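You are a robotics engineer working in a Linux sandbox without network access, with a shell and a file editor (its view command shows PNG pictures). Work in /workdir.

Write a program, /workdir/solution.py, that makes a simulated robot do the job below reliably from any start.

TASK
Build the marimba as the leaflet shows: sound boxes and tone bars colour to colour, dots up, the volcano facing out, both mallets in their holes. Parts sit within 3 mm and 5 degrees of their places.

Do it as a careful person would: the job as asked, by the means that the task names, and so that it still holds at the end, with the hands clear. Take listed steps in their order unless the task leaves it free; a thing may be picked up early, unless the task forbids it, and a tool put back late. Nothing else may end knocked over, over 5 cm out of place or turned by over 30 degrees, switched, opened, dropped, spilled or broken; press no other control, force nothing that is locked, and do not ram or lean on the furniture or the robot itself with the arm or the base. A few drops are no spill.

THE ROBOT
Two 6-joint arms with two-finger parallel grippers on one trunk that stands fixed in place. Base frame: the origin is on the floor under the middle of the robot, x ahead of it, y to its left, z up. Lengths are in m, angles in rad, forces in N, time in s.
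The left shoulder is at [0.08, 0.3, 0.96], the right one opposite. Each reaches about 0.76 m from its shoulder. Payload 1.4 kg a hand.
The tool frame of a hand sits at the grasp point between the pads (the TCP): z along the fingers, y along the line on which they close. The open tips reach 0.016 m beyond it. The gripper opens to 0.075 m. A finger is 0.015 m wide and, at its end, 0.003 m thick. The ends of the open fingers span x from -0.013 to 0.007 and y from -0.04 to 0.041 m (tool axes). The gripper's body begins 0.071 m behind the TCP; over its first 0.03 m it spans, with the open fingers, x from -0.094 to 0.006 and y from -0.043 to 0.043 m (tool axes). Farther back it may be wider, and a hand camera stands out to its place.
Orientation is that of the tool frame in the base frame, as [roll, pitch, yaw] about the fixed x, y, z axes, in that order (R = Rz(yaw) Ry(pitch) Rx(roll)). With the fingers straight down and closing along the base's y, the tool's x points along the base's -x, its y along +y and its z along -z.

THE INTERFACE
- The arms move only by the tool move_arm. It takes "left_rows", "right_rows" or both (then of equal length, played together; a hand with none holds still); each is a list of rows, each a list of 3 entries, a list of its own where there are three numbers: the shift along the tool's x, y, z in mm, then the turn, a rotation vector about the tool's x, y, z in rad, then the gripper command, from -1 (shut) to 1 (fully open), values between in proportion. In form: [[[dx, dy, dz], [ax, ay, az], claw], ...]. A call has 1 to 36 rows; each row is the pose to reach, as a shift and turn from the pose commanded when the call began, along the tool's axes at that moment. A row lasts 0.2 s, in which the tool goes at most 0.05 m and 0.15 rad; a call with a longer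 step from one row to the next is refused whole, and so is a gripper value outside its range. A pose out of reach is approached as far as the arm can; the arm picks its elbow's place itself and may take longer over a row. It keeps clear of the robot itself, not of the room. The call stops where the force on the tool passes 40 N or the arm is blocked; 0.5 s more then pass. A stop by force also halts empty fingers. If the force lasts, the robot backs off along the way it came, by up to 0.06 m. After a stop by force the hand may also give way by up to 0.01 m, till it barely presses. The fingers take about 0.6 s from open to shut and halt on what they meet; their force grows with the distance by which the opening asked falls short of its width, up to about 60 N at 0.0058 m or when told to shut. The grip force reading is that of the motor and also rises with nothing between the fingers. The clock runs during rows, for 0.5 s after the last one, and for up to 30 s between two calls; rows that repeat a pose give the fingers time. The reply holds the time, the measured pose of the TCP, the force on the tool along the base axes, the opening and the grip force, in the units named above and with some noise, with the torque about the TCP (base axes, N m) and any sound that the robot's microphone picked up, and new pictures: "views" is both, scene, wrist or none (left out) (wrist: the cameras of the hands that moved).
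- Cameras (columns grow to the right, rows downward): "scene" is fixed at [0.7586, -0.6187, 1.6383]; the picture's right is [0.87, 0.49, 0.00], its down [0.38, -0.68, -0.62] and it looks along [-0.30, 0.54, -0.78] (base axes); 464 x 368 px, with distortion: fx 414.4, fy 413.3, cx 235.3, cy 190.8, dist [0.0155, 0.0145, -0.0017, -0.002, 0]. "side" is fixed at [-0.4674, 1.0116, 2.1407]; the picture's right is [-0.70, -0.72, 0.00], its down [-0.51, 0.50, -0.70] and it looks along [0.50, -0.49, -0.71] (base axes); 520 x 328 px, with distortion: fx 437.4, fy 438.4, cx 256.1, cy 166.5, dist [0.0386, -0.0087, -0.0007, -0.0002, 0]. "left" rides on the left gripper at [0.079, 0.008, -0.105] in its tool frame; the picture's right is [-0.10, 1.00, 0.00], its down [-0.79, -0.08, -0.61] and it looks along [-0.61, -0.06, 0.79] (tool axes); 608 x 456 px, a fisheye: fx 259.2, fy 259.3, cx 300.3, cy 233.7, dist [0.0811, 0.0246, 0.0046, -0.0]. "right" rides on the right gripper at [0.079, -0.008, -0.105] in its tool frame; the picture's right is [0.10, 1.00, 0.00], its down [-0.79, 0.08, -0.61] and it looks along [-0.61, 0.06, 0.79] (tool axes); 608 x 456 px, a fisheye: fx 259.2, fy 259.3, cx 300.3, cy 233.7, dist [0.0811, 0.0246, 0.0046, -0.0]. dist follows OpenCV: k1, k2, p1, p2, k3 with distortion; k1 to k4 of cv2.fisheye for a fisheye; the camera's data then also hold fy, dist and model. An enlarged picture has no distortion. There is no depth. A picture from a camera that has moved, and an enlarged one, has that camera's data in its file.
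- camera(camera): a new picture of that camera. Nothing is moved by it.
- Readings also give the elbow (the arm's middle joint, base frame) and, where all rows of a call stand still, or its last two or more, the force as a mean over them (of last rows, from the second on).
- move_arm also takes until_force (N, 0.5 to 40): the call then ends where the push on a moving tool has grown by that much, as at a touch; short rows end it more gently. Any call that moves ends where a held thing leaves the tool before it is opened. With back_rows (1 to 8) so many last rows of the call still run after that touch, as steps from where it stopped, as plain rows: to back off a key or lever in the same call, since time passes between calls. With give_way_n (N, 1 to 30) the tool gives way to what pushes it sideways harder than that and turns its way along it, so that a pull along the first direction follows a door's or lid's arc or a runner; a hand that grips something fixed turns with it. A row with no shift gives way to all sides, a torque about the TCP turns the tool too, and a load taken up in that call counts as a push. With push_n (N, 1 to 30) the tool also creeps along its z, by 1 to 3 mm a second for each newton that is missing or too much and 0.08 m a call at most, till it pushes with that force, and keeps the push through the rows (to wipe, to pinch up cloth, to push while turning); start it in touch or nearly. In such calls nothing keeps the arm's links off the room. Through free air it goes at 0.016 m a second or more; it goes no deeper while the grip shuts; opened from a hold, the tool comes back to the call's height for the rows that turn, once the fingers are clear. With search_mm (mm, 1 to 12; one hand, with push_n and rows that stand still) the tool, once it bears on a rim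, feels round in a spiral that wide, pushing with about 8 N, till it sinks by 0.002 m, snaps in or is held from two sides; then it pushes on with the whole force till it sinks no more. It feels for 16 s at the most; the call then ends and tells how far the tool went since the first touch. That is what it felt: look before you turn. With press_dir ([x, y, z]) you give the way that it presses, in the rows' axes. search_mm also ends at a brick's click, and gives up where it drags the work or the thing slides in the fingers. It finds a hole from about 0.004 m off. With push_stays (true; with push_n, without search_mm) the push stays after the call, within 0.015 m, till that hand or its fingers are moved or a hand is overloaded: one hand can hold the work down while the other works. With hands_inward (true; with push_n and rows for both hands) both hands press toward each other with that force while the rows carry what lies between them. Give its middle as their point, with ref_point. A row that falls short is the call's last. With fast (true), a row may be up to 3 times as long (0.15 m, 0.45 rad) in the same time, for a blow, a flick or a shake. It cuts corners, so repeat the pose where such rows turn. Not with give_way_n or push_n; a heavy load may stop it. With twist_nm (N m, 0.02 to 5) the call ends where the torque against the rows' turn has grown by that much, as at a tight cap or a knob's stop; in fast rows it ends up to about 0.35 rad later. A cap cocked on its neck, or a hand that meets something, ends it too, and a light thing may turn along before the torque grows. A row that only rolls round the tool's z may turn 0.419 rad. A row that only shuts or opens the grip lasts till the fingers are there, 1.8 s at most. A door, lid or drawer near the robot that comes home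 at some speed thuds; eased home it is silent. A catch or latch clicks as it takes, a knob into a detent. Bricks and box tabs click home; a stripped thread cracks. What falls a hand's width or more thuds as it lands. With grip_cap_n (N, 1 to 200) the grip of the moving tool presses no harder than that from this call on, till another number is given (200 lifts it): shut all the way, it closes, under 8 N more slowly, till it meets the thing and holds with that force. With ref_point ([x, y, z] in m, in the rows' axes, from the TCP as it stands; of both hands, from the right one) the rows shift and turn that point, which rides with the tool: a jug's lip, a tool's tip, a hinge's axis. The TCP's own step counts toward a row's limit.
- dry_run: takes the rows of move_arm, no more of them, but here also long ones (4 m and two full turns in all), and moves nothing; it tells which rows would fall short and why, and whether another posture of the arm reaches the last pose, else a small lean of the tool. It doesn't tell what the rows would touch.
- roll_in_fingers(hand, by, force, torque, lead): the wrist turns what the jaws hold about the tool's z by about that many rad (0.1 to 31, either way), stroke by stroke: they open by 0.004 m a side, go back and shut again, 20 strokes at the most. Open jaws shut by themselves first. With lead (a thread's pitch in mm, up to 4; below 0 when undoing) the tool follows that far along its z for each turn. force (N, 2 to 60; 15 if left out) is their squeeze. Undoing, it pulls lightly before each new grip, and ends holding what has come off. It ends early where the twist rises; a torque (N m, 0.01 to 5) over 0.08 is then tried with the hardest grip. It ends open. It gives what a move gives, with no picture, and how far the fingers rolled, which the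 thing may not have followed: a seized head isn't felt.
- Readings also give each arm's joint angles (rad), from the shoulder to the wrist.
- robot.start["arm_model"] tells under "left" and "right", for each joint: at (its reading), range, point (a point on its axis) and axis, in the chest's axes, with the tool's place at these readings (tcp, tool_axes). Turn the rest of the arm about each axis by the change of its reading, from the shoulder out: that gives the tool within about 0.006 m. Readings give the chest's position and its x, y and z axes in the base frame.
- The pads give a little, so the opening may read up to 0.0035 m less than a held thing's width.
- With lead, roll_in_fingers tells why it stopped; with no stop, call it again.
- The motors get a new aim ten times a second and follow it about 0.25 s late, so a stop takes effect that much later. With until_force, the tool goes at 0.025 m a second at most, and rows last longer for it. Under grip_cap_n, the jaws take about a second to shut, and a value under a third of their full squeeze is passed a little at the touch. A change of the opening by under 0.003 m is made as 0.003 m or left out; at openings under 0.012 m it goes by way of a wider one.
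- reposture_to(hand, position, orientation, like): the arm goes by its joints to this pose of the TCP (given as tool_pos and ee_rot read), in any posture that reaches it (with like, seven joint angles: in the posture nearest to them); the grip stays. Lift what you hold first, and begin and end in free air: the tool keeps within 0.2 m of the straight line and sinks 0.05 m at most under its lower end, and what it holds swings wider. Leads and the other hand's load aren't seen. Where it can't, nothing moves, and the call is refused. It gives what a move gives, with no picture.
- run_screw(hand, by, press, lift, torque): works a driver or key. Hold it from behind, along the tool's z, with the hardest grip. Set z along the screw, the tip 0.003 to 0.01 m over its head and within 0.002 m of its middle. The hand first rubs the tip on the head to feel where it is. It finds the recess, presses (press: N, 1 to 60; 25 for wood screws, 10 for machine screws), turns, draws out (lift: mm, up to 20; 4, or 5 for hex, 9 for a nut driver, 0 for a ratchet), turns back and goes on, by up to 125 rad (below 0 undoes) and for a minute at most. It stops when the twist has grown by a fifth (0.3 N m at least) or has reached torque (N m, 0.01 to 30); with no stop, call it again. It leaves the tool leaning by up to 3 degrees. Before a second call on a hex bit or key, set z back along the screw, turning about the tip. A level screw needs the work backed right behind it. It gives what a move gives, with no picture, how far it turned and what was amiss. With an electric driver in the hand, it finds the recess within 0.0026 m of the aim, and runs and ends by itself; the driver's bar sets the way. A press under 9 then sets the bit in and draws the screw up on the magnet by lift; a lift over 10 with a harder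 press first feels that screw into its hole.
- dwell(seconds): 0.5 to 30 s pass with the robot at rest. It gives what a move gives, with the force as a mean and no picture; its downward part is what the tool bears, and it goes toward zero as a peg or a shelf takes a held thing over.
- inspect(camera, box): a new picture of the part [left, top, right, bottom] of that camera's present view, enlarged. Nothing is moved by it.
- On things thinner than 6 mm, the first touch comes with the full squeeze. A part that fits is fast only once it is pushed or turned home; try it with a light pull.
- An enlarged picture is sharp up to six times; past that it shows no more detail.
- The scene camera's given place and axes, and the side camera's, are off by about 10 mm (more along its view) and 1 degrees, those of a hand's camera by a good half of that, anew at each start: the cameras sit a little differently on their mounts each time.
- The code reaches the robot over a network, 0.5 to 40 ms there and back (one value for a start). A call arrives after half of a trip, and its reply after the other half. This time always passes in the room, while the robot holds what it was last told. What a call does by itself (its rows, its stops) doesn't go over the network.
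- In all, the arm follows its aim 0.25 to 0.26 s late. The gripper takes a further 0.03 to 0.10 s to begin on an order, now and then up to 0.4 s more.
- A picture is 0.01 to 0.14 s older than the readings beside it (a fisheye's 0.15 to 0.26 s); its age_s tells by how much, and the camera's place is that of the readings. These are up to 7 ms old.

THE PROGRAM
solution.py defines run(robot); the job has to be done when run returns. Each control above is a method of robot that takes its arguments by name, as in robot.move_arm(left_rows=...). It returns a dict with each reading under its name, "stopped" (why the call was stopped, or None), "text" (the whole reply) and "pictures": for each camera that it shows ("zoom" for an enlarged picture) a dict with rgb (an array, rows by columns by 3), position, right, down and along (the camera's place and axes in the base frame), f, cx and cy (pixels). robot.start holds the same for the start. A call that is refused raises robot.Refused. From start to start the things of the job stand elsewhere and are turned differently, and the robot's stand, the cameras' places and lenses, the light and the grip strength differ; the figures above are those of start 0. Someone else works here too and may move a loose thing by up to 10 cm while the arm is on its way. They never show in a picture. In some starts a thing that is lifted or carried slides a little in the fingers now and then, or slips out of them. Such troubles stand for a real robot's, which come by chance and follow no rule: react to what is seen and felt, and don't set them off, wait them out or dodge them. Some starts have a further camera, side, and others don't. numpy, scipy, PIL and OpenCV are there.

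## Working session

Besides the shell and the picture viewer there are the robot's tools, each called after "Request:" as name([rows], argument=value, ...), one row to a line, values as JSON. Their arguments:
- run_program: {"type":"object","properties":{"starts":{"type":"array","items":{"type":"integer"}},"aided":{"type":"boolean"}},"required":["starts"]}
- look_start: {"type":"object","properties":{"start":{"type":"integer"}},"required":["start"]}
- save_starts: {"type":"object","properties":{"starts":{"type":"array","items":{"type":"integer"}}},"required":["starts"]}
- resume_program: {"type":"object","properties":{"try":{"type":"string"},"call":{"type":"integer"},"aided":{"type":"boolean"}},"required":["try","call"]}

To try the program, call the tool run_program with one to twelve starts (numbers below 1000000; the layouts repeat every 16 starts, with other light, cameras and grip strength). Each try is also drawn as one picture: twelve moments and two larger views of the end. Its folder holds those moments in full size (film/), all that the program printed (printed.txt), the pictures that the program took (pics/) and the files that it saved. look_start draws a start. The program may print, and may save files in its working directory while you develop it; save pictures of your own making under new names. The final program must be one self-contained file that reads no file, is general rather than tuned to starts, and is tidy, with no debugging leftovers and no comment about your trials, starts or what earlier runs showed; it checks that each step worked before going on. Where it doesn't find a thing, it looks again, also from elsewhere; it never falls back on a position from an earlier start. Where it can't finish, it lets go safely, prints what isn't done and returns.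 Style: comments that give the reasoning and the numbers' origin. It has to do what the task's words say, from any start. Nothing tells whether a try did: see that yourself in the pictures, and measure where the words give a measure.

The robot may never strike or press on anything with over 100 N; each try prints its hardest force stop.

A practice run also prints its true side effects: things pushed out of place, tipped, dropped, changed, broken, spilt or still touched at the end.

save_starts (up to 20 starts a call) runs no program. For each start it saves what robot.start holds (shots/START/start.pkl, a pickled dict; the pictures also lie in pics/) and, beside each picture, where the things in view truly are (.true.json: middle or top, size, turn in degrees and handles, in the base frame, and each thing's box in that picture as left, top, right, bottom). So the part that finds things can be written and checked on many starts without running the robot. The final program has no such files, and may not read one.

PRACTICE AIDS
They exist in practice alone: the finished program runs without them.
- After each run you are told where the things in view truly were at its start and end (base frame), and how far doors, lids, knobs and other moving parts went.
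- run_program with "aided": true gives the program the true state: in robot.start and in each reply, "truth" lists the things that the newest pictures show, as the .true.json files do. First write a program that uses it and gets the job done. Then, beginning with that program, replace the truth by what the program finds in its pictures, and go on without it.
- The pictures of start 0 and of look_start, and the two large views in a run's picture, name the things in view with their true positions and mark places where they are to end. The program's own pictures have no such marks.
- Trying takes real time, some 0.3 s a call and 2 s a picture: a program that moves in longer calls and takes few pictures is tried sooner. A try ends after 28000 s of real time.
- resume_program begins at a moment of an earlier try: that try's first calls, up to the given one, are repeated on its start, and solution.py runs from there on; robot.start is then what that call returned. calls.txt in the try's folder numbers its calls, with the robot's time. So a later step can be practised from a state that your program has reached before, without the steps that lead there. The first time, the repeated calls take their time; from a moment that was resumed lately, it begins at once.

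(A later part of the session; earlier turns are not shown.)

```bash
cd /workdir; cat src/j_nudge.py
```

```text
# ======================================================================================
# Nudging: what the fingers can't get round is first dragged, pushed or raked to where they can
# ======================================================================================

# Attitudes of the tool against the arm's plane: leaning outward, leaning sideways, and rolled.
STANCES = np.array([ry(-out) @ rx(aside) @ rz(roll) @ FINGERS_DOWN for out, aside, roll in
                    DEG * grid((-20, 0, 15, 28, 38, 46, 53, 60, 67), (0, -18, 18, -36, 36), (0, -45, 45, -85, 85, -108, 108))])
SHUT_TIPS, SHUT_SHANKS = MM * grid((-4.6, 6), (-3, 3), [FINGER_TIP]), MM * grid((-28.7, 6), (-7, 7), [-12])
STROKES = MM * np.array([16, 26, 38, 52, 68, 86, 106, 128])
# A press (N) that stands out from the joints' friction, the least force that slides the frame,
# and the share of a drag that a bar and other things follow.
PRESS, FRAME_DRAG, BAR_FOLLOWS, OTHER_FOLLOWS = 5, 6, 0.5, 0.8
# A push starts this far off the side, and is made longer by that and by what the hand stays behind.
STAND_OFF, PUSH_SLACK = 5 * MM, 12 * MM

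# The tool's pose at the start, the touched point in the thing's axes, its move, and the thing's pose after that.
Nudge = collections.namedtuple("Nudge", "arm tool point move press follows end")
# What nudging a thing is for. Of many poses of it, `rough` gives the prices (infinite where they are no good)
# and `lure` how far they are from good ones; `exact` gives the price of the pose that it is supposed to have.
Aim = collections.namedtuple("Aim", "rough exact lure")


def touches(group):
    """Free points along the top and side faces of the first of some things, in its own axes, with
    their normals. The frame is too heavy to be dragged by its top."""
    found, thing, shape = [], group[0], group[0].shape
    top, blocks = carry(thing.T, shape.hull)[:, 2].max(), shape.blocks[:2 if thing.name in PARTS else None]
    for block in blocks[np.ptp(blocks, axis=1).max(1) > 0.025].reshape(-1, 2, 2, 2, 3):
        for face in (block[0], block[1], block[:, 0], block[:, 1], block[:, :, 0], block[:, :, 1]):
            middle, spans = face.mean((0, 1)), [(face[1] - face[0]).mean(0) / 2, (face[:, 1] - face[:, 0]).mean(0) / 2]
            normal = unit(np.cross(*spans))
            normal *= np.sign(normal @ (middle - block.mean((0, 1, 2))))
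            long = max(spans, key=lambda span: norm(thing.T[:2, :3] @ span))
            count = np.searchsorted([0.024, 0.12, 0.22], norm(thing.T[:2, :3] @ long))
            for share in np.arange(-count, count + 1) / max(count, 1):
                point, rise = middle + share * (long - 0.009 * unit(long)), thing.T[2, :3] @ normal
                height = spot(thing.T, point)[2]
                if abs(rise) < 0.3 and height > TABLE_TOP + 5 * MM or shape is not FRAME and rise > 0.8 and height > top - 0.025:
                    found.append((point, normal))
    return [(point, normal) for point, normal in found
            if trace(spot(thing.T, point + 0.04 * normal), -(thing.T[:3, :3] @ normal)[None], group)[0][0] > 0.038]


def towed(thing, T, point, ways, lengths):
    """The poses (ways, lengths) of a thing whose point is moved in straight lines. It swings in behind
    that point like a trailer: at the rate at which the rubbing of all its underside is least."""
    hitch, outline = spot(T, point), carry(T, thing.shape.hull)[:, :2]
    lever = (spot(T, thing.shape.middle) - hitch) * [1, 1, 0]
    rate = norm(lever) / (lever @ lever + norm(outline - (hitch + lever)[:2]).max() ** 2)
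    before = np.arctan2(np.cross(-ways, lever)[:, 2], -ways @ lever)[:, None]
    turn = 2 * np.arctan(np.tan(before / 2) * np.exp(-rate * lengths)) - before
    return pose(rz(turn), hitch + ways[:, None] * lengths[:, None]) @ shift(-hitch) @ T


class Nudges:
    """A best-first search for strokes that bring a thing, and the things that ride on it, to a good pose.
    `loads` names the arms that may be used, each with the mallet that it rakes with or None for its shut fingers."""

    def __init__(self, world, thing, loads):
        self.world, self.thing, self.loads, group = world, thing, loads, world.group(thing)
        self.blocks = blocks_at(solid(group), inv(self.thing.T))
        self.spaces = [world.space(arm, group, HOME) for arm in loads]
        self.touches = touches(group)
        # Loose parts on the table may be shoved along, at a price, unless they lie near its edge.
        self.edge = world["table"].T[0, 3]
        others = [thing for thing in world.scene if thing not in group and not world.holder(thing)]
        loose = [thing for thing in others if thing.name in PARTS and thing.centre[2] < TABLE_TOP + 0.03
                 and thing.centre[0] > self.edge + 0.07]
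        self.firm, self.loose = solid([thing for thing in others if thing not in loose]), solid(loose + [world["trunk"]])

    def stances(self, space, T, point, normal):
        """The best few poses of the tool for touching a point, with their prices."""
        arm, load, place, side = space.arm, self.loads[space.arm], spot(T, point), T[:3, :3] @ normal * [1, 1, 0]
        R = rz(np.arctan2(place[1] + 0.3 * arm.side, place[0] - 0.06)) @ STANCES
        tips = (carry(load[1], load[0].hull) if load else SHUT_TIPS) @ np.swapaxes(R, 1, 2)
        lowest = tips[..., 2].min(1, keepdims=True)
        weights = np.exp((lowest - tips[..., 2]) / (2 * MM))
        tools = pose(R, place - np.c_[np.einsum("nk,nkc->nc", weights, tips[..., :2]) / weights.sum(1)[:, None], lowest])
        if load:
            # A smooth stick that leans over the thing would only ride up on its edge.
            sticks = R @ load[1][:3, 2]
            tools = shift(-2 * MM * UP) @ tools[sticks @ side > -0.35 * sticks[:, 2]]
        own, tools = blocks_at(self.blocks, T), tools[arm.solve(tools)[1] > -0.2]
        if norm(side) > 0.8:
            # The tip starts so far off the side that what is above it clears the thing's top edge.
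            gaps = np.arange(STAND_OFF, 0.05, 0.003)
            trials = (shift(np.outer(gaps, side))[:, None] @ tools).reshape(-1, 4, 4)
            front = blocks_at(load[0].blocks, trials @ load[1]) if load else hand_blocks(trials, 0.0)[:, :8]
            clear = (clearance(front, own, STAND_OFF) > 0.7 * STAND_OFF).reshape(len(gaps), -1)
            tools = trials.reshape(len(gaps), -1, 4, 4)[clear.argmax(0), np.arange(len(tools))][clear.any(0)]
        elif load:
            tools = tools[:0]
        q, margin = arm.solve(shift(np.outer([3 * MM, 30 * MM], UP))[:, None] @ tools)
        good = margin.min(0) > 0.02
        tools, q, margin = tools[good], q[:, good], margin[0, good]
        room = np.minimum(self.room(space, q[0], own), self.room(space, q[1]))
        prices = np.where(room > 0, tightness(room / 2) + strain(q[0], margin) + 0.7 * (1 + tools[:, 2, 2]), np.inf)
        if self.thing.shape is FRAME:
            # Against that much weight a finger whose flank leads its tip may ride up, too.
            ahead = -side @ tools[:, :3, :3]
            prices += 3 * ((ahead @ SHUT_SHANKS.T).max(1) > (ahead @ SHUT_TIPS.T).max(1) + 7 * MM)
        chosen = assorted(tools, prices, 3)
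        return tools[chosen], prices[chosen]

    def room(self, space, q, also=None, force=(0, 0, 0)):
        load = self.loads[space.arm]
        room = space.room(q, np.ptp(load[0].hull[:, 0]) if load else 0.0, 2 * ROOMY, also, force)
        return np.minimum(room, space.load_room(q, load)) if load and len(q) else room

    def strokes(self, T):
        """Every stroke that can be made with the thing at this pose, and its price."""
        at_first = [clearance(blocks_at(self.blocks, T[None]), blocks, MM)[0] for blocks in (self.firm, self.loose)]
        centre = spot(T, self.thing.shape.middle)
        nearest, farthest = min(centre[0], self.edge + 0.02), max(shoulder_distance(centre), 0.6 if self.thing.name in PARTS else 1)
        for point, normal in self.touches:
            stances = [(space, *self.stances(space, T, point, normal)) for space in self.spaces]
            if not any(len(tools) for _, tools, _ in stances):
                continue
            inward = -T[:3, :3] @ normal
            pushes = abs(inward[2]) < 0.6
            angles = (np.arctan2(inward[1], inward[0]) + np.array([0, -1, 1]) * (10 if any(self.loads.values()) else 20) * DEG if pushes
                      else heading(self.world["rack" if "rack" in self.world.things else "frame"].T) + np.arange(16) * np.pi / 8)
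            ways, follows = rz(angles)[..., 0], 1 if pushes else BAR_FOLLOWS if self.thing.shape in BARS else OTHER_FOLLOWS
            ends = towed(self.thing, T, point, ways, follows * STROKES)
            firm, loose = (np.maximum(min(first, 0) - clearance(blocks_at(self.blocks, ends.reshape(-1, 4, 4)), blocks, MM), 0)
                           .reshape(ends.shape[:2]) for first, blocks in zip(at_first, (self.firm, self.loose)))
            # A pushed thing may stray by 15 degrees, a dragged one by 5, and even so it has to stay on the table.
            fine = (firm < 2.5 * MM) & (spot(ends, self.thing.shape.middle)[..., 0] - (0.27 if pushes else 0.09) * STROKES > nearest)
            if pushes:
                fine &= (ends[..., :3, :3] @ -normal * ways[:, None]).sum(-1) > np.cos(35 * DEG)
            else:
                below = spot(T, point) + ways[:, None] * (STROKES[:, None] + 4 * MM) - 4 * MM * UP
                below = np.einsum("wkij,wkj->wki", inv(ends)[..., :3, :3], below - ends[..., :3, 3])
                fine &= self.thing.shape.depth_inside(below.reshape(-1, 3)).reshape(fine.shape) > 0
            fine = np.logical_and.accumulate(fine, 1)
            # Moving a thing outward is dear where it could end beyond all reach.
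            outward = np.maximum(shoulder_distance(spot(ends, self.thing.shape.middle)) - farthest, 0)
            price = 1 + 0.3 * pushes + STROKES / 0.15 + np.cumsum(np.minimum(loose / 0.01, 1), 1) * 0.6 + outward / 0.005
            for space, tools, prices in stances:
                for tool, own_price in zip(tools, prices):
                    q, margin = space.arm.solve(shift(ways[:, None] * (STROKES[:, None] + pushes * PUSH_SLACK) + 3 * MM * UP) @ tool)
                    good, room = np.logical_and.accumulate(fine & (margin > 0.01), 1), np.zeros(fine.shape)
                    room[good] = self.room(space, q[good], force=-PRESS * UP * (not pushes))
                    room = np.minimum.accumulate(room, 1)
                    for way, k in zip(*np.nonzero(room > 0)):
                        yield (price[way, k] + own_price + tightness(room[way, k]) / 2,
                               Nudge(space.arm, tool, point, ways[way] * STROKES[k], 0 if pushes else PRESS, follows, ends[way, k]))

    def marks(self, poses):
        """Coordinates in which poses lie about as far apart as their points do."""
        turn = (poses @ inv(self.thing.T))[..., :2, 0]
        return np.concatenate([spot(poses, self.thing.shape.middle)[..., :2], 0.8 * self.thing.shape.radius * turn], -1)

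    def first(self, aim, rounds):
        """The price of the cheapest series of strokes, and the first of them. If no good pose is found,
        a series that gets well toward one will do, at a guessed price; failing that there is no stroke."""
        poses, spent, firsts, opened, checked = self.thing.T[None], np.zeros(1), [None], [], set()
        prices, lures, marks = np.full(1, np.inf), aim.lure(poses), self.marks(poses)
        cells, best = {tuple(np.round(marks[0] / 0.009))}, (np.inf, None)
        for _ in range(rounds):
            tried = (norm(marks[:, None] - marks[opened]) < 0.022).any(1)
            promise = np.where(tried | (spent + 2 > best[0]), np.inf, spent + lures / 0.04)
            if np.isinf(promise.min()):
                break
            k, fresh = promise.argmin(), []
            opened.append(k)
            strokes = list(self.strokes(poses[k]))
            tools = inv(poses[k]) @ np.reshape([nudge.tool for _, nudge in strokes], (-1, 4, 4))
            costs = spent[k] + np.array([price for price, _ in strokes]) + (k == 0) * self.world.shunning(self.thing, tools)
            for j in np.argsort(costs):
                cell = tuple(np.round(self.marks(strokes[j][1].end) / 0.009))
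                fresh += [] if cell in cells else [j]
                cells.add(cell)
            if not fresh:
                continue
            ends = np.array([strokes[j][1].end for j in fresh])
            firsts += [firsts[k] or strokes[j][1] for j in fresh]
            poses, spent, marks = np.concatenate([poses, ends]), np.append(spent, costs[fresh]), np.vstack([marks, self.marks(ends)])
            prices, lures = np.append(prices, aim.rough(ends)), np.append(lures, aim.lure(ends))
            for _ in range(5):
                # A stroke never ends quite as planned, so a pose is worth less if those round it are no good.
                good = np.nonzero(np.isfinite(prices))[0]
                apart = norm(marks[good, None] - marks)
                weights = np.exp(-0.5 * (apart / (0.006 + 0.15 * apart[:, :1])) ** 2)
                totals = spent[good] + 1.5 * prices[good] + 6 * (weights * (prices > prices[good, None] + 2)).sum(1) / weights.sum(1)
                if not len(good) or good[totals.argmin()] in checked:
                    best = (totals.min(), firsts[good[totals.argmin()]]) if len(good) else best
                    break
                j = good[totals.argmin()]
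                with self.world.supposing(self.thing, poses[j]):
                    exact = aim.exact()
                alike = (apart[totals.argmin()] < 0.012) & ~np.isin(np.arange(len(prices)), list(checked))
                prices[alike] += max(exact - prices[j], 0)
                checked.add(j)
                best = min(best, (totals.min() + 1.5 * exact, firsts[j]), key=lambda entry: entry[0])
        TRACE('search', self.thing.name, len(opened), len(poses), round(best[0], 1), round(lures[0], 3), round(lures.min(), 3))
        guesses = np.where(lures < lures[0] - 0.025, 20 + spent / 3 + 14 * lures / (lures[0] + 1e-9), np.inf)
        return best if best[1] else (guesses.min(), firsts[guesses.argmin()])


def nudge(world, thing, plan):
    """Come down on the thing or beside it, make the stroke, and find it again."""
    TRACE('do', 'nudge', thing, plan)
    arm, planned = plan.arm, thing.T
    world.attempt = thing, inv(planned) @ plan.tool

    def tip():
        return arm.hold[:3, 3] if arm.held else SHUT_TIPS.mean(0)

    touch = spot(plan.tool, tip()) - spot(planned, plan.point)
    world.park(world.other(arm))
    world.travel(arm, arm.solve(shift(0.03 * UP) @ plan.tool)[0], None if arm.held else 0.0)
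    world.look(arm, [thing] + [arm.held] * bool(arm.held), thing.centre)
    tool = shift(spot(thing.T, plan.point) + touch - spot(plan.tool, tip())) @ plan.tool
    if max(thing.away_from(planned), gap(tool, plan.tool)[0]) > 10 * MM:
        raise Setback(f"the {thing.name} isn't quite where it was")
    arm.glide(shift(HOVER * UP) @ tool)
    arm.settle(tool, tip()[None], 2 * MM, UP)
    arm.glide(tool)
    slack, before = 0 if plan.press else PUSH_SLACK, thing.T
    world.suspects.add(thing.name)
    went = arm.haul(plan.move + slack * unit(plan.move), plan.press, FRAME_DRAG if thing.shape is FRAME else 0.4 * plan.press)
    world.slide(thing, towed(thing, before, plan.point, unit(went[None]), plan.follows * np.array([max(norm(went) - slack, 0)]))[0, 0])
    arm.glide(shift(0.03 * UP - slack * unit(went)) @ arm.tool)
    arm.start_afresh()
    world.track(thing, [world.picture(arm.name, PAST_FINGERS)] + world.close_ups(thing.centre, thing.shape.radius + 0.06),
                norm(went) / 3 + 0.01)
    swept = blocks_at(thing.shape.blocks, blend(before, thing.T, np.linspace(0.2, 1, 5))).reshape(-1, 8, 3)
    world.suspects |= {other.name for other in world.scene if other.name in PARTS and other not in [*world.group(thing), arm.held]
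                       and other.name not in world.seated and clearance(solid([other])[None], swept, MM)[0] < -2 * MM}
    world.look(arm, [thing], thing.centre)
    TRACE('nudged', thing, before, plan.end)
    if thing.away_from(before) < 0.3 * norm(carry(plan.end, thing.shape.hull) - carry(planned, thing.shape.hull)).max():
        raise Setback(f"the {thing.name} hardly moved")


def grasp_prices(world, lead, shape, poses, slacks, without=()):
    """A function that tells, for poses of `lead`, the price of the best grasp on a part that goes along
    with it from one of `poses`. Only some of the grasps are tried that the things in between leave free."""
    grasps, group = grasps_of(shape).leaning(leans_at(shape, poses[0])[:3]), world.group(lead)
    tools = (poses[:, None] @ (grasps.T @ grasps.lean)).reshape(-1, 4, 4)
    steep = np.nonzero(tools[:, 2, 2] < (0.1 if lead.shape is FRAME else -0.4))[0]
    tools, grasps = tools[steep], grasps[steep % len(grasps)]
    blocks = hand_blocks(tools, grasps.width + slacks[0])
    room = (blocks[..., 2].min(-1) - TABLE_TOP - PADS[:HAND_BLOCKS]).min(-1)
    around = [thing for thing in group if thing.shape is not shape]
    if around:
        room[room > 0] = clearance(blocks[room > 0], solid(around), ROOMY, PADS[:HAND_BLOCKS])
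    chosen = assorted(tools, np.where(room > 0, grasps.cost + tightness(room), np.inf), 110)
    grasps = Grasps(inv(lead.T) @ tools[chosen], grasps.width[chosen], (grasps.cost + bool(around) * tightness(room))[chosen])
    spaces = [world.space(arm, group + list(without), HOME) for arm in world.arms.values()]

    def prices(leads):
        least = np.full(len(leads), np.inf)
        for stops in (Stops(space, shape, leads, grasps, slacks[[0, 2]]) for space in spaces):
            np.minimum.at(least, stops.place, stops.cost)
        return least

    return prices


def hindrance_prices(world, lead, thing):
    """A function that tells, for poses of `lead`, the price of the best grasp on another thing that stays put."""
    group, blocks, costs = world.group(lead), [], []
    for arm in world.arms.values():
        stops = Stops(world.space(arm, group + [thing], HOME), thing.shape, thing.T[None],
                      grasps_of(thing.shape).leaning(leans_at(thing.shape, thing.T)), TAKING_SLACKS[:2])
        tools = stops.poses @ stops.grasps.T @ stops.grasps.lean
        hands = hand_blocks(tools, stops.opening)
        chosen = assorted(tools, stops.cost - clearance(hands, solid(group), ROOMY, PADS[:HAND_BLOCKS]) / 0.02, 20)
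        blocks, costs = blocks + list(hands[chosen]), costs + list(stops.cost[chosen])

    def prices(leads):
        rooms = [clearance(blocks_at(hand, lead.T @ inv(leads)), solid(group), 2 * ROOMY, PADS[:HAND_BLOCKS]) for hand in blocks]
        return np.min([np.where(room > 0, cost + tightness(room / 2), np.inf) for room, cost in zip(rooms, costs)]
                      + [np.full(len(leads), np.inf)], 0)

    return prices


def shoulder_distance(points):
    return np.hypot(points[..., 0] - 0.06, np.abs(points[..., 1]) - 0.3)


def no_lure(poses):
    return np.zeros(len(poses))


def out_of_line(lead, thing):
    """A function that tells, for poses of `lead`, how far it reaches into the lane from the nearer shoulder to a thing."""
    way = unit((thing.centre - (0.06, np.copysign(0.3, thing.centre[1]), 0)) * [1, 1, 0])
    lane = blocks_at(cuboid((-0.25, 0), (-0.1, 0.1), (0, 0.2))[None], pose(rz(np.arctan2(way[1], way[0])), thing.centre))
    return lambda poses: -clearance(blocks_at(lead.shape.blocks, poses), lane, 0)


def ways_to_the_open(world, lead):
    """A function that tells, for poses of a thing, how far it has to go, round what else is there,
    to open table that fingers pointing down can reach (0.53 m from a shoulder)."""
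    step, group = 0.015, world.group(lead)
    xs, ys = (np.arange(low - 0.05, high + 0.05, step) for low, high in WORK_AREA.T)
    cells, others = grid(xs, ys, [TABLE_TOP]), [thing for thing in world.scene if thing not in group and not world.holder(thing)]
    posts = blocks_at(MM * cuboid((-1, 1), (-1, 1), (0, 200))[None], shift(cells))
    room, firm = (np.minimum(clearance(posts, solid(things), 0.07), cells[:, 0] - world["table"].T[0, 3])
                  for things in (others, [thing for thing in others if thing.name not in PARTS]))
    slowness = (1 + 2 * (room < 0.03) + 2 * (firm < 0.035) + 30 * (firm < 0.012)).reshape(len(xs), -1)
    far = np.where((firm > 0.06) & (room > 0.04) & (shoulder_distance(cells) < 0.53), 0.0, 9).reshape(slowness.shape)
    for _ in range(len(ys)):
        far = np.min([np.roll(far, tuple(way.astype(int)), (0, 1)) + step * norm(way) * slowness for way in grid(*[(-1, 0, 1)] * 2)], 0)
    return lambda poses: map_coordinates(far, ((spot(poses, lead.shape.middle) - cells[0])[:, :2] / step).T, order=1, mode="nearest")
```

```bash
cd /workdir; cat src/k_task.py; cat dev/dbg.py
```

```text
# ======================================================================================
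# The job
# ======================================================================================

# The leaflet's steps after the frame. Within a step the order is free.
STEPS = [BOX_NAMES[:4], BOX_NAMES[4:], ["panel"], BAR_NAMES[:4], BAR_NAMES[4:], MALLET_NAMES]
HANDOVER_PRICE, EASY_TAKING, FAIR_TAKING, FAIR_PRICE, EASY_NUDGE = 1.5, 2.8, 4.5, 9, 12
# A build takes about 60 steps. Far beyond that, or after the same setback many times, it is given up.
MOST_STEPS, MOST_REPEATS = 220, 8

# How a part gets to its seat: the stop at which it is taken (None if it is in hand), and the handovers on the way.
Plan = collections.namedtuple("Plan", "cost start meetings")


def usable_grasps(world, thing):
    grasps = grasps_of(thing.shape)
    return Grasps(grasps.T, grasps.width, grasps.cost + world.shunning(thing, grasps.T))


def takings(world, arm, thing):
    return stops_to_take(world, arm, thing, usable_grasps(world, thing).leaning(leans_at(thing.shape, thing.T)), HOME)


def joined(stops):
    return Grasps(*(np.concatenate([getattr(stop.grasp, column) for stop in stops]) for column in ("T", "width", "cost", "number")))


def plan_for(world, thing):
    """The cheapest way to the seat: in one grasp, or from hand to hand once or twice. None if there is none."""
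    holder, grasps = world.holder(thing), usable_grasps(world, thing)
    takes = {} if holder else {arm: takings(world, arm, thing) for arm in world.arms.values()}
    if not holder and not any(takes.values()):
        return None
    puts = {arm: stops_to_put(world, arm, thing, grasps, HOME) for arm in world.arms.values()}
    plans = [Plan(np.inf, None, [])]
    if holder:
        held = present_grasp(holder)
        stop = stops_to_put(world, holder, thing, held, HOME).best()
        plans += [Plan(stop.cost + world.shunning(thing, held.T)[0], None, [])] if stop else []
    for arm, take_at in takes.items():
        both, i, j = np.intersect1d(take_at.grasps.number, puts[arm].grasps.number, return_indices=True)
        for k in assorted(grasps.T[both], take_at.cost[i] + puts[arm].cost[j] - grasps.cost[both], 20):
            if take_at[i[k]] and puts[arm][j[k]]:
                plans.append(Plan(take_at[i[k]].cost + puts[arm][j[k]].cost - grasps.cost[both[k]], take_at[i[k]], []))
    best = min(plans, key=lambda plan: plan.cost)
    if best.cost < HANDOVER_PRICE + 1:
        return best
    firsts = ([(holder, None, held, 0)] if holder else
              [(arm, stop, stop.grasp, stop.cost) for arm, stops in takes.items() for stop in stops.some(12)])
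    lasts = {arm: stops.some(24) for arm, stops in puts.items()}
    middles, chains = grasps[assorted(grasps.T, grasps.cost, 90)], []
    onward = {arm: np.array([crowding(stop.grasp, middles) + stop.cost for stop in stops]) for arm, stops in lasts.items()}
    for arm, start, grasp, cost in firsts:
        stops = lasts[world.other(arm)]
        for stop, price in zip(stops, crowding(grasp, joined(stops)) if stops else ()):
            chains.append((cost + HANDOVER_PRICE + price + stop.cost, arm, start, [grasp, stop.grasp]))
        if lasts[arm]:
            prices = cost + 2 * HANDOVER_PRICE + crowding(grasp, middles) + middles.cost + onward[arm]
            chains += [(prices[last, k], arm, start, [grasp, middles[[k]], lasts[arm][last].grasp])
                       for last, k in zip(*np.nonzero(prices <= np.sort(prices, None)[:60].max()))]
    known = {}
    for cost, arm, start, chain_ in sorted(chains, key=lambda entry: entry[0]):
        if cost + 0.6 >= best.cost or len(known) > (25 if np.isfinite(best.cost) else 150):
            break
        meetings = []
        for giver, given, taken in zip((arm, world.other(arm)), chain_, chain_[1:]):
            key = giver.name, given.number[0], taken.number[0], given is not chain_[0]
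            if all(meetings) and key not in known:
                known[key] = meeting(world, giver, thing, given, taken)
            meetings.append(known.get(key))
        if all(meetings) and cost + sum(each.cost for each in meetings) < best.cost:
            best = Plan(cost + sum(each.cost for each in meetings), start, meetings)
    return best if np.isfinite(best.cost) else None


def best_taking(world, thing):
    stops = [takings(world, arm, thing).best() for arm in world.arms.values()]
    return min(filter(None, stops), key=lambda stop: stop.cost, default=None)


def taking_price(world, thing):
    stop = best_taking(world, thing)
    return stop.cost if stop else np.inf


def seating_price(world, thing):
    stops = [stops_to_put(world, arm, thing, grasps_of(thing.shape), HOME).best() for arm in world.arms.values()]
    return min((stop.cost for stop in stops if stop), default=np.inf)


def do_best(options, dearest=np.inf):
    """Carry out the cheapest of some (price, action) if it is cheap enough; gives whether it was."""
    price, action = min(options, key=lambda option: option[0])
    TRACE('options', [round(option[0], 1) for option in options])
    if price < dearest:
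        action()
    return price < dearest


class Job:
    def __init__(self, robot):
        self.world, self.first_poses = World(robot), {}

    def due(self):
        """The parts that are still to be fitted in the earliest step that has any."""
        return next(filter(None, ([name for name in step if name not in self.world.seated] for step in STEPS)), [])

    def strayed(self, thing, poses):
        """How far furniture is from where it was first seen, as a share of the 5 cm or 30 degrees allowed."""
        first = self.first_poses.setdefault(thing.name, thing.T)
        turn = (poses @ inv(first))[..., :2, 0]
        return np.maximum(norm(spot(poses, thing.shape.middle) - spot(first, thing.shape.middle)) / 0.05,
                          np.abs(np.arctan2(turn[..., 1], turn[..., 0])) / (30 * DEG))

    def nudging(self, thing, aim, rounds, loads=None):
        """The price of nudging a thing, and a function that makes the first stroke."""
        price, plan = Nudges(self.world, thing, loads or dict.fromkeys(self.world.arms.values())).first(aim, rounds)
        return price, lambda: nudge(self.world, thing, plan)

    def set_aside(self, thing):
        stop = best_taking(self.world, thing)
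        if stop:
            TRACE('do', 'aside', thing, stop)
            take(self.world, thing, stop)
            lay_down(self.world, stop.arm)
        return bool(stop)

    # ---- ways to help a part that can't be fitted as matters stand

    def freeing(self, thing, lead=None):
        """What to nudge so that a part becomes clearly easier to take, and the aim of that.
        It is the part itself, or the stand that it is in, unless something in the way is named."""
        world, limit = self.world, taking_price(self.world, thing) - 1.5
        if lead:
            prices, lure = hindrance_prices(world, lead, thing), out_of_line(lead, thing) if lead.shape is FRAME else no_lure
        else:
            lead = world["stand"] if "stand" in world.things and thing in world.group(world["stand"]) else thing
            prices, lure = grasp_prices(world, lead, thing.shape, thing.T[None], TAKING_SLACKS), ways_to_the_open(world, lead)

        def rough(poses):
            found = prices(poses)
            return np.where(found < limit, found, np.inf)

        def exact():
            price = taking_price(world, thing)
            return price if price < limit else np.inf

        def toll(poses):
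            """Furniture that is moved far has to be moved back."""
            return 0 if lead is thing else np.clip(2 * self.strayed(lead, poses) - 1.4, 0, None) ** 0.5 * 2

        return lead, Aim(lambda poses: rough(poses) + toll(poses), lambda: exact() + toll(lead.T), lure)

    def bring_seat_near(self, thing):
        world, frame, place = self.world, self.world["frame"], SEATS[thing.name][:3, 3]
        limit = seating_price(world, thing) - 1.5
        if limit < 2:
            return False
        prices = grasp_prices(world, frame, thing.shape, frame.T @ berth_of(thing.name).poses[[0, 1, -2, -1]], LEAVING_SLACKS)
        return do_best([self.nudging(frame, Aim(prices, lambda: seating_price(world, thing),
                                                lambda poses: shoulder_distance(spot(poses, place))), 3)])

    def clear_round(self, thing):
        """Take away a part that lies on it or hinders the grasp."""
        world = self.world
        near = [other for other in world.scene if other.name in PARTS and other is not thing and other.name not in world.seated
                and other.shape is not MALLET and distance(other, thing, 0.07) < 0.07]
        now, *freed = [grasp_prices(world, thing, thing.shape, thing.T[None], TAKING_SLACKS, without)(thing.T[None])[0]
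                       for without in [[]] + [[other] for other in near]]
        on_top = [other.centre[2] > thing.centre[2] + 5 * MM and distance(other, thing, 4 * MM) < 4 * MM and lain_down(other) is None
                  for other in near]
        return any((freed[k] < min(now - 1, 3) or on_top[k]) and self.set_aside(near[k]) for k in np.argsort(freed))

    def pushing_away(self, name, thing, surcharge):
        """The option of sliding the rack or the frame away from a part."""
        lead = self.world.things.get(name)
        if not lead or thing in self.world.group(lead) or distance(thing, lead, 0.2) > (0.19 if name == "frame" else 0.06):
            return []
        price, action = self.nudging(*self.freeing(thing, lead), 5 if name == "frame" else 3)
        return [(price + surcharge, action)]

    def raking(self, lead, aim):
        """The options of fetching a mallet as a rake. It is held by its head and bent toward the camera by
        about 40 degrees: so its stick can go steeply down behind the frame while the hand lies far over."""
        world, options = self.world, []
        mallets = [world[name] for name in MALLET_NAMES if name in world.things and name not in [*self.due(), *world.seated]]
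        for arm, mallet in itertools.product(world.arms.values(), mallets):
            grasps = usable_grasps(world, mallet)
            x, _, z = inv(grasps.T)[:, :3, 3].T
            stop = stops_to_take(world, arm, mallet, grasps[np.hypot(x - 0.12, z - 0.15) < 0.025], HOME).best()
            if stop and shoulder_distance(mallet.centre) > norm(mallet.centre[:2] - (0.06, -0.3 * arm.side)) - MM:
                price = self.nudging(lead, aim, 5, {arm: (MALLET, inv(stop.grasp.T[0]))})[0]
                options.append((price + stop.cost + 6, functools.partial(take, world, mallet, stop)))
        return options

    def make_way(self, things):
        """Do one thing toward one of some parts, if anything can be done. Plain remedies are taken at once;
        awkward ones are weighed against each other, and each that has been tried in vain gets dearer."""
        if any(self.bring_seat_near(thing) or self.clear_round(thing) for thing in things):
            return True
        aims = {}
        for thing in things:
            aims[thing] = self.freeing(thing)
            if do_best([self.nudging(*aims[thing], 4)], EASY_NUDGE):
                return True
        return any(do_best([self.nudging(*aims[thing], 12)] + self.raking(*aims[thing])
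                           + self.pushing_away("rack", thing, 1.5) + self.pushing_away("frame", thing, 8)) for thing in things)

    # ---- the course of the work

    def go_on_with(self, arm, due):
        """The next move for a hand that holds something: a part that is due, a rake, or one that was in the way."""
        world, thing = self.world, arm.held
        plan = thing.name in due and plan_for(world, thing)
        if thing.shape is MALLET and thing.name not in due and any(
                taking_price(world, world[name]) > EASY_TAKING and do_best([self.nudging(*self.freeing(world[name]), 5, {arm: arm.load})])
                for name in due):
            return
        TRACE('do', 'held', arm.held, plan)
        if not plan:
            lay_down(world, arm)
        elif plan.meetings:
            hand_over(world, plan.meetings[0])
        else:
            put(world, arm)

    def put_back(self, name):
        """Nudge the rack or the stand back if it has strayed."""
        thing = self.world.things.get(name)
        if not thing or self.strayed(thing, thing.T) < 0.8:
            return False
        aim = Aim(lambda poses: np.where(self.strayed(thing, poses) < 0.6, 2 * self.strayed(thing, poses), np.inf), lambda: 0.0,
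                  lambda poses: 0.1 * self.strayed(thing, poses))
        return do_best([self.nudging(thing, aim, 6)])

    def step(self):
        """One move toward the goal, chosen afresh from how things stand. Gives False when nothing is left to do."""
        world, due = self.world, [name for name in self.due() if name in self.world.things]
        for arm in world.arms.values():
            if arm.held:
                self.go_on_with(arm, due)
                return True
        if any(world.seated >= set(served) and self.put_back(name) for name, served in (("rack", BOX_NAMES), ("stand", ["panel"]))):
            return True
        plans = {}
        for name in due:
            plans[name] = plan_for(world, world[name])
            if plans[name] and (plans[name].cost < FAIR_PRICE or plans[name].start.cost < FAIR_TAKING):
                break
        else:
            if self.make_way([world[name] for name in due]):
                return True
        if not any(plans.values()):
            if due and not any(self.set_aside(world[name]) for name in due):
                raise Setback(f"the {due[0]} can't be reached")
            return bool(due)
        name = min(filter(plans.get, plans), key=lambda name: plans[name].cost)
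        TRACE('do', 'take', world[name], plans[name])
        take(world, world[name], plans[name].start)
        return True

    def recover(self):
        """After a setback: remember what failed, and settle what the hands still hold."""
        world = self.world
        world.failures += [world.attempt] if world.attempt else []
        world.attempt = None
        for arm in world.arms.values():
            if arm.held:
                arm.grip(0)
                if arm.width < EMPTY_JAWS:
                    world.lose(arm)
            world.back_out(arm)
            if arm.held and arm.held.name in world.suspects and not world.find_in_hand(arm):
                lay_down(world, arm)

    def work(self):
        """Step after step, each from what is known by then. Looking round waits while a part is on its way
        to its seat, unless the frame is in doubt; a part that was sought in vain waits till it is needed.
        It is done when a last look finds every part in its seat."""
        world, setbacks, upset = self.world, collections.Counter(), False
        for _ in range(MOST_STEPS):
            try:
                TRACE('step', self)
                if upset:
                    self.recover()
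                upset, world.attempt = False, None
                due, unseen = set(self.due()), PARTS.keys() - world.things.keys()
                busy = any(arm.held and arm.held.name in due for arm in world.arms.values())
                doubts = [name for name in world.suspects if not world.holder(world.things.get(name, self))]
                if "frame" not in world.things:
                    world.take_stock(world.survey())
                elif "frame" in doubts or doubts and not busy:
                    world.review()
                elif not busy and (unseen - world.missed or due and due <= unseen):
                    world.review(everywhere=True)
                elif not self.step() and world.all_home():
                    return
            except Setback as setback:
                print(f"Setback: {setback}.")
                TRACE('setback', setback)
                setbacks[str(setback)] += 1
                upset = True
                if setbacks[str(setback)] == MOST_REPEATS:
                    return

    def wind_up(self):
        """Empty the hands, take them clear and tell what is left."""
        for arm in self.world.arms.values():
            for action in (lambda: arm.held and lay_down(self.world, arm), lambda: self.world.park(arm)):
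                try:
                    action()
                except Setback as setback:
                    print(f"Setback: {setback}.")
        left = [name for name in SEATS if name not in self.world.seated]
        print("Not fitted: " + ", ".join(left) + "." if left else "The marimba is built.")


def run(robot):
    job = Job(robot)
    job.work()
    job.wind_up()
import pickle,time,os,sys,traceback,resource
np.set_printoptions(precision=1,suppress=True,linewidth=200)
class Spy:
    def __init__(s,robot,n=0): s.r=robot;s.start=robot.start;s.Refused=robot.Refused;s.n=n;s.t=0;s.t0=time.time();s.inside=0
    def __getattr__(s,n):
        if n.startswith('__'): raise AttributeError(n)
        def call(**kw):
            t=time.time()
            try: r=getattr(s.r,n)(**kw)
            finally: s.n+=1;s.inside+=time.time()-t
            s.t=r.get('t',s.t)
            snd=[l for l in r.get('text','').splitlines() if 'sound' in l.lower() or 'heard' in l.lower()]
            if snd and 'none' not in snd[0].lower(): say('SOUND',snd[0][:100])
            return r
        return call
class Capped(Exception): pass
CAP=[75,16];SPY=None;MOVES=[];STATE={};BRIEF=[]
def say(*a):
    with open('log.txt','a') as f: f.write(f'[{SPY.n} t{SPY.t:.0f} r{time.time()-SPY.t0:.0f}] '+' '.join(map(str,a))+'\n')
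def _overlay(view,sought,scene):
    im=view.raw[:,:,::-1].copy();e=Edges(view,sought,scene,spacing=4,most=900)
    if len(e):
        for u,s,p in zip(e.pixels,e.agreement(),e.plain): im[int(round(u[1])),int(round(u[0]))]=(0,255,0) if s>.5 else (255,128,0) if p else (255,0,255)
    return im
def short(n): return n.replace(' box','B').replace(' bar','b').replace(' mallet','M')
def TRACE(kind,*A):
    if kind=='look':
        arm,views,sought,scores,eye,own,wanted=A;w=STATE['job'].world
        say('look',arm.name[0],len(views),'eye',(eye.basis@eye.moved)*1000,'; '.join(f'{short(t.name)} {s:.2f}/{c:.0f}'+(f' {norm((own[t].basis@own[t].moved)[:3])*1000:.1f}' if t in own else '') for t,(s,c) in scores.items() if s<.5 and c>25 or t in wanted or t.name=='frame'),'SUS '+str(w.suspects) if w.suspects else '')
        os.makedirs('looks',exist_ok=True);pickle.dump(({n:t.T for n,t in w.things.items()},[(v.camera,v.T,v.f,v.centre,[l.T for l in v.riders],[l.T for l in v.others],v.raw[::40,::40].sum()) for v in views],w.gains),open(f'looks/{SPY.n:04d}.pkl','wb'))
    elif kind=='step':
        checkpoint(A[0])
        if time.time()-SPY.t0>CAP[0]*60 or sum(b[0]=='!' for b in BRIEF)>=CAP[1]: raise Capped()
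    elif kind=='options': say('options',str(A[0]).replace('np.float64',''))
    elif kind=='do':
        what,t,p=A;n=short(t.name)
        if what=='take': s=f'| {n} {p.start.arm.name[0].upper()}{p.cost:.1f}'+'h'*len(p.meetings)
        elif what=='held': s='lay' if not p else 'H' if p.meetings else f'p{p.cost:.1f}'
        elif what=='aside': s=f'| ASIDE {n}'
        elif what=='back': s='| BACK'
        elif what=='rake':
            if BRIEF and BRIEF[-1].startswith(('| '+n,'| ASIDE')): return
            s=f'| RAKE {n} {p.arm.name[0].upper()}{p.cost:.1f}'
        else: s=f'| {"drag" if p.press else "push"}{"*" if p.arm.held else ""} {n} {p.arm.name[0].upper()}({p.move[0]*1000:.0f},{p.move[1]*1000:.0f})'
        BRIEF.append(s);say('DO',s)
    elif kind=='setback': BRIEF.append(f'!{SPY.n}');say('SETBACK',A[0])
    elif kind=='reached':
        arm,thing,stop,miss=A;say('reached',thing.name,f'miss {miss*1000:.1f} room {stop.room*1000:.1f} open {stop.opening*1000:.0f}','off(tool)',(inv(tool_of(stop))@arm.tool)[:3,3]*1000,'q',np.round(arm.q,2).tolist())
    elif kind=='closed': say('closed',f'{A[0].width*1000:.1f}/{A[2]*1000:.1f}')
    elif kind=='lined': say('lined',f'miss {A[2]*1000:.1f} moved {A[3]*1000:.1f}')
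    elif kind=='stroke': say('stroke short',A[2]*1000)
    elif kind=='lowered': say('lowered',A[2].mean(0)*1000,f'zmax {A[2][:,2].max()*1000:.1f}')
    elif kind=='put': say('put',A[0].name,(A[0].centre-spot(A[1],A[0].shape.middle))*1000,f'{np.degrees(np.arccos(min(A[0].T[2,2],1))):.1f}deg')
    elif kind=='nudged': say('nudged',A[0].name,'went',(A[0].centre-spot(A[1],A[0].shape.middle))*1000,f'{heading(A[0].T@inv(A[1]))/DEG:.0f}deg planned',(spot(A[2],A[0].shape.middle)-spot(A[1],A[0].shape.middle))*1000,f'{heading(A[2]@inv(A[1]))/DEG:.0f}deg')
    elif kind=='doubt': say('doubt',A[0],f'{A[1]:.2f}/{A[2]:.0f} colour {A[3]:.2f}')
    elif kind=='part':
        if 'stocked' in STATE or A[0]>2: say('part',A[0],A[1],f'{A[2]:.2f} {A[3]:.2f}',A[4].centre*1000 if A[4].T is not None else '')
    elif kind=='fingers': pass
    else: say(kind,*A)
_send=Arm.send
def send(s,aims,opening=None,**o):
    m0,a0=s.motors.copy(),s.aim.copy()
    try: return _send(s,aims,opening,**o)
    finally: MOVES.append((SPY.n,s.side,m0,a0,np.array(aims),s.motors.copy(),bool(s.held),sys._getframe(1).f_code.co_name))
Arm.send=send
def shape_names(): return dict(frame=FRAME,rack=RACK,table=TABLE,leaflet=LEAFLET,stand=STAND,trunk=TRUNK,**{n:p[0] for n,p in PARTS.items()})
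def checkpoint(job):
    w=job.world;os.makedirs('ck',exist_ok=True)
    if not os.path.exists('ck/start.pk'): pickle.dump(SPY.start,open('ck/start.pk','wb'))
    if 'frame' in w.things: STATE['stocked']=1
    d=dict(n=SPY.n,things={n:(t.T,t.doubt) for n,t in w.things.items()},arms={n:{k:(v.name if k=='held' and v else v) for k,v in a.__dict__.items() if k!='robot'} for n,a in w.arms.items()},
           rest={k:v for k,v in w.__dict__.items() if k not in('robot','arms','things','attempt','failures')},failures=[(t.name,T) for t,T in w.failures+[w.attempt]*bool(w.attempt and sys._getframe(2).f_locals.get('upset'))],job={k:v for k,v in job.__dict__.items() if k!='world'})
    pickle.dump(d,open(f'ck/{SPY.n:04d}.pkl','wb'));pickle.dump(MOVES,open('moves.pkl','wb'))
def load_job(path,robot):
    d=pickle.load(open(path,'rb'));robot.n=d['n']
    robot.start=pickle.load(open(os.path.dirname(path)+'/start.pk','rb'))
    job=Job(robot);w=job.world;SH=shape_names();w.things={}
    for n,(T,doubt) in d['things'].items(): w.things[n]=Thing(n,SH[n],T);w.things[n].doubt=doubt
    w.__dict__.update(d['rest']);job.__dict__.update(d['job']);w.failures=[(w.things.get(n) or Thing(n,None,None),T) for n,T in d['failures']]
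    for n,a in w.arms.items():
        a.__dict__.update(d['arms'][n]);a.held=w.things[a.held] if a.held else None
    return job
_print=print
def print(*a):
    if not str(a[0]).startswith('Setback'): _print(*a)
def run(robot):
    global SPY
    SPY=Spy(robot)
    if robot.start['t']>5:
        job=load_job(open('/workdir/resume.txt').read().strip(),SPY);STATE['stocked']=1
    else: job=Job(SPY)
    STATE['job']=job
    try:
        if 'experiment' in globals(): experiment(job)
        else: job.work();job.wind_up()
    except Capped: print('CAPPED, seated',len(job.world.seated))
    except Exception: say(traceback.format_exc());print(traceback.format_exc()[-900:])
    checkpoint(job);say('END',' '.join(BRIEF))
    print(f'{SPY.n} calls, real {time.time()-SPY.t0:.0f}s, in robot {SPY.inside:.0f}s, cpu {time.process_time():.0f}s, {resource.getrusage(0).ru_maxrss//1024}MB')
```

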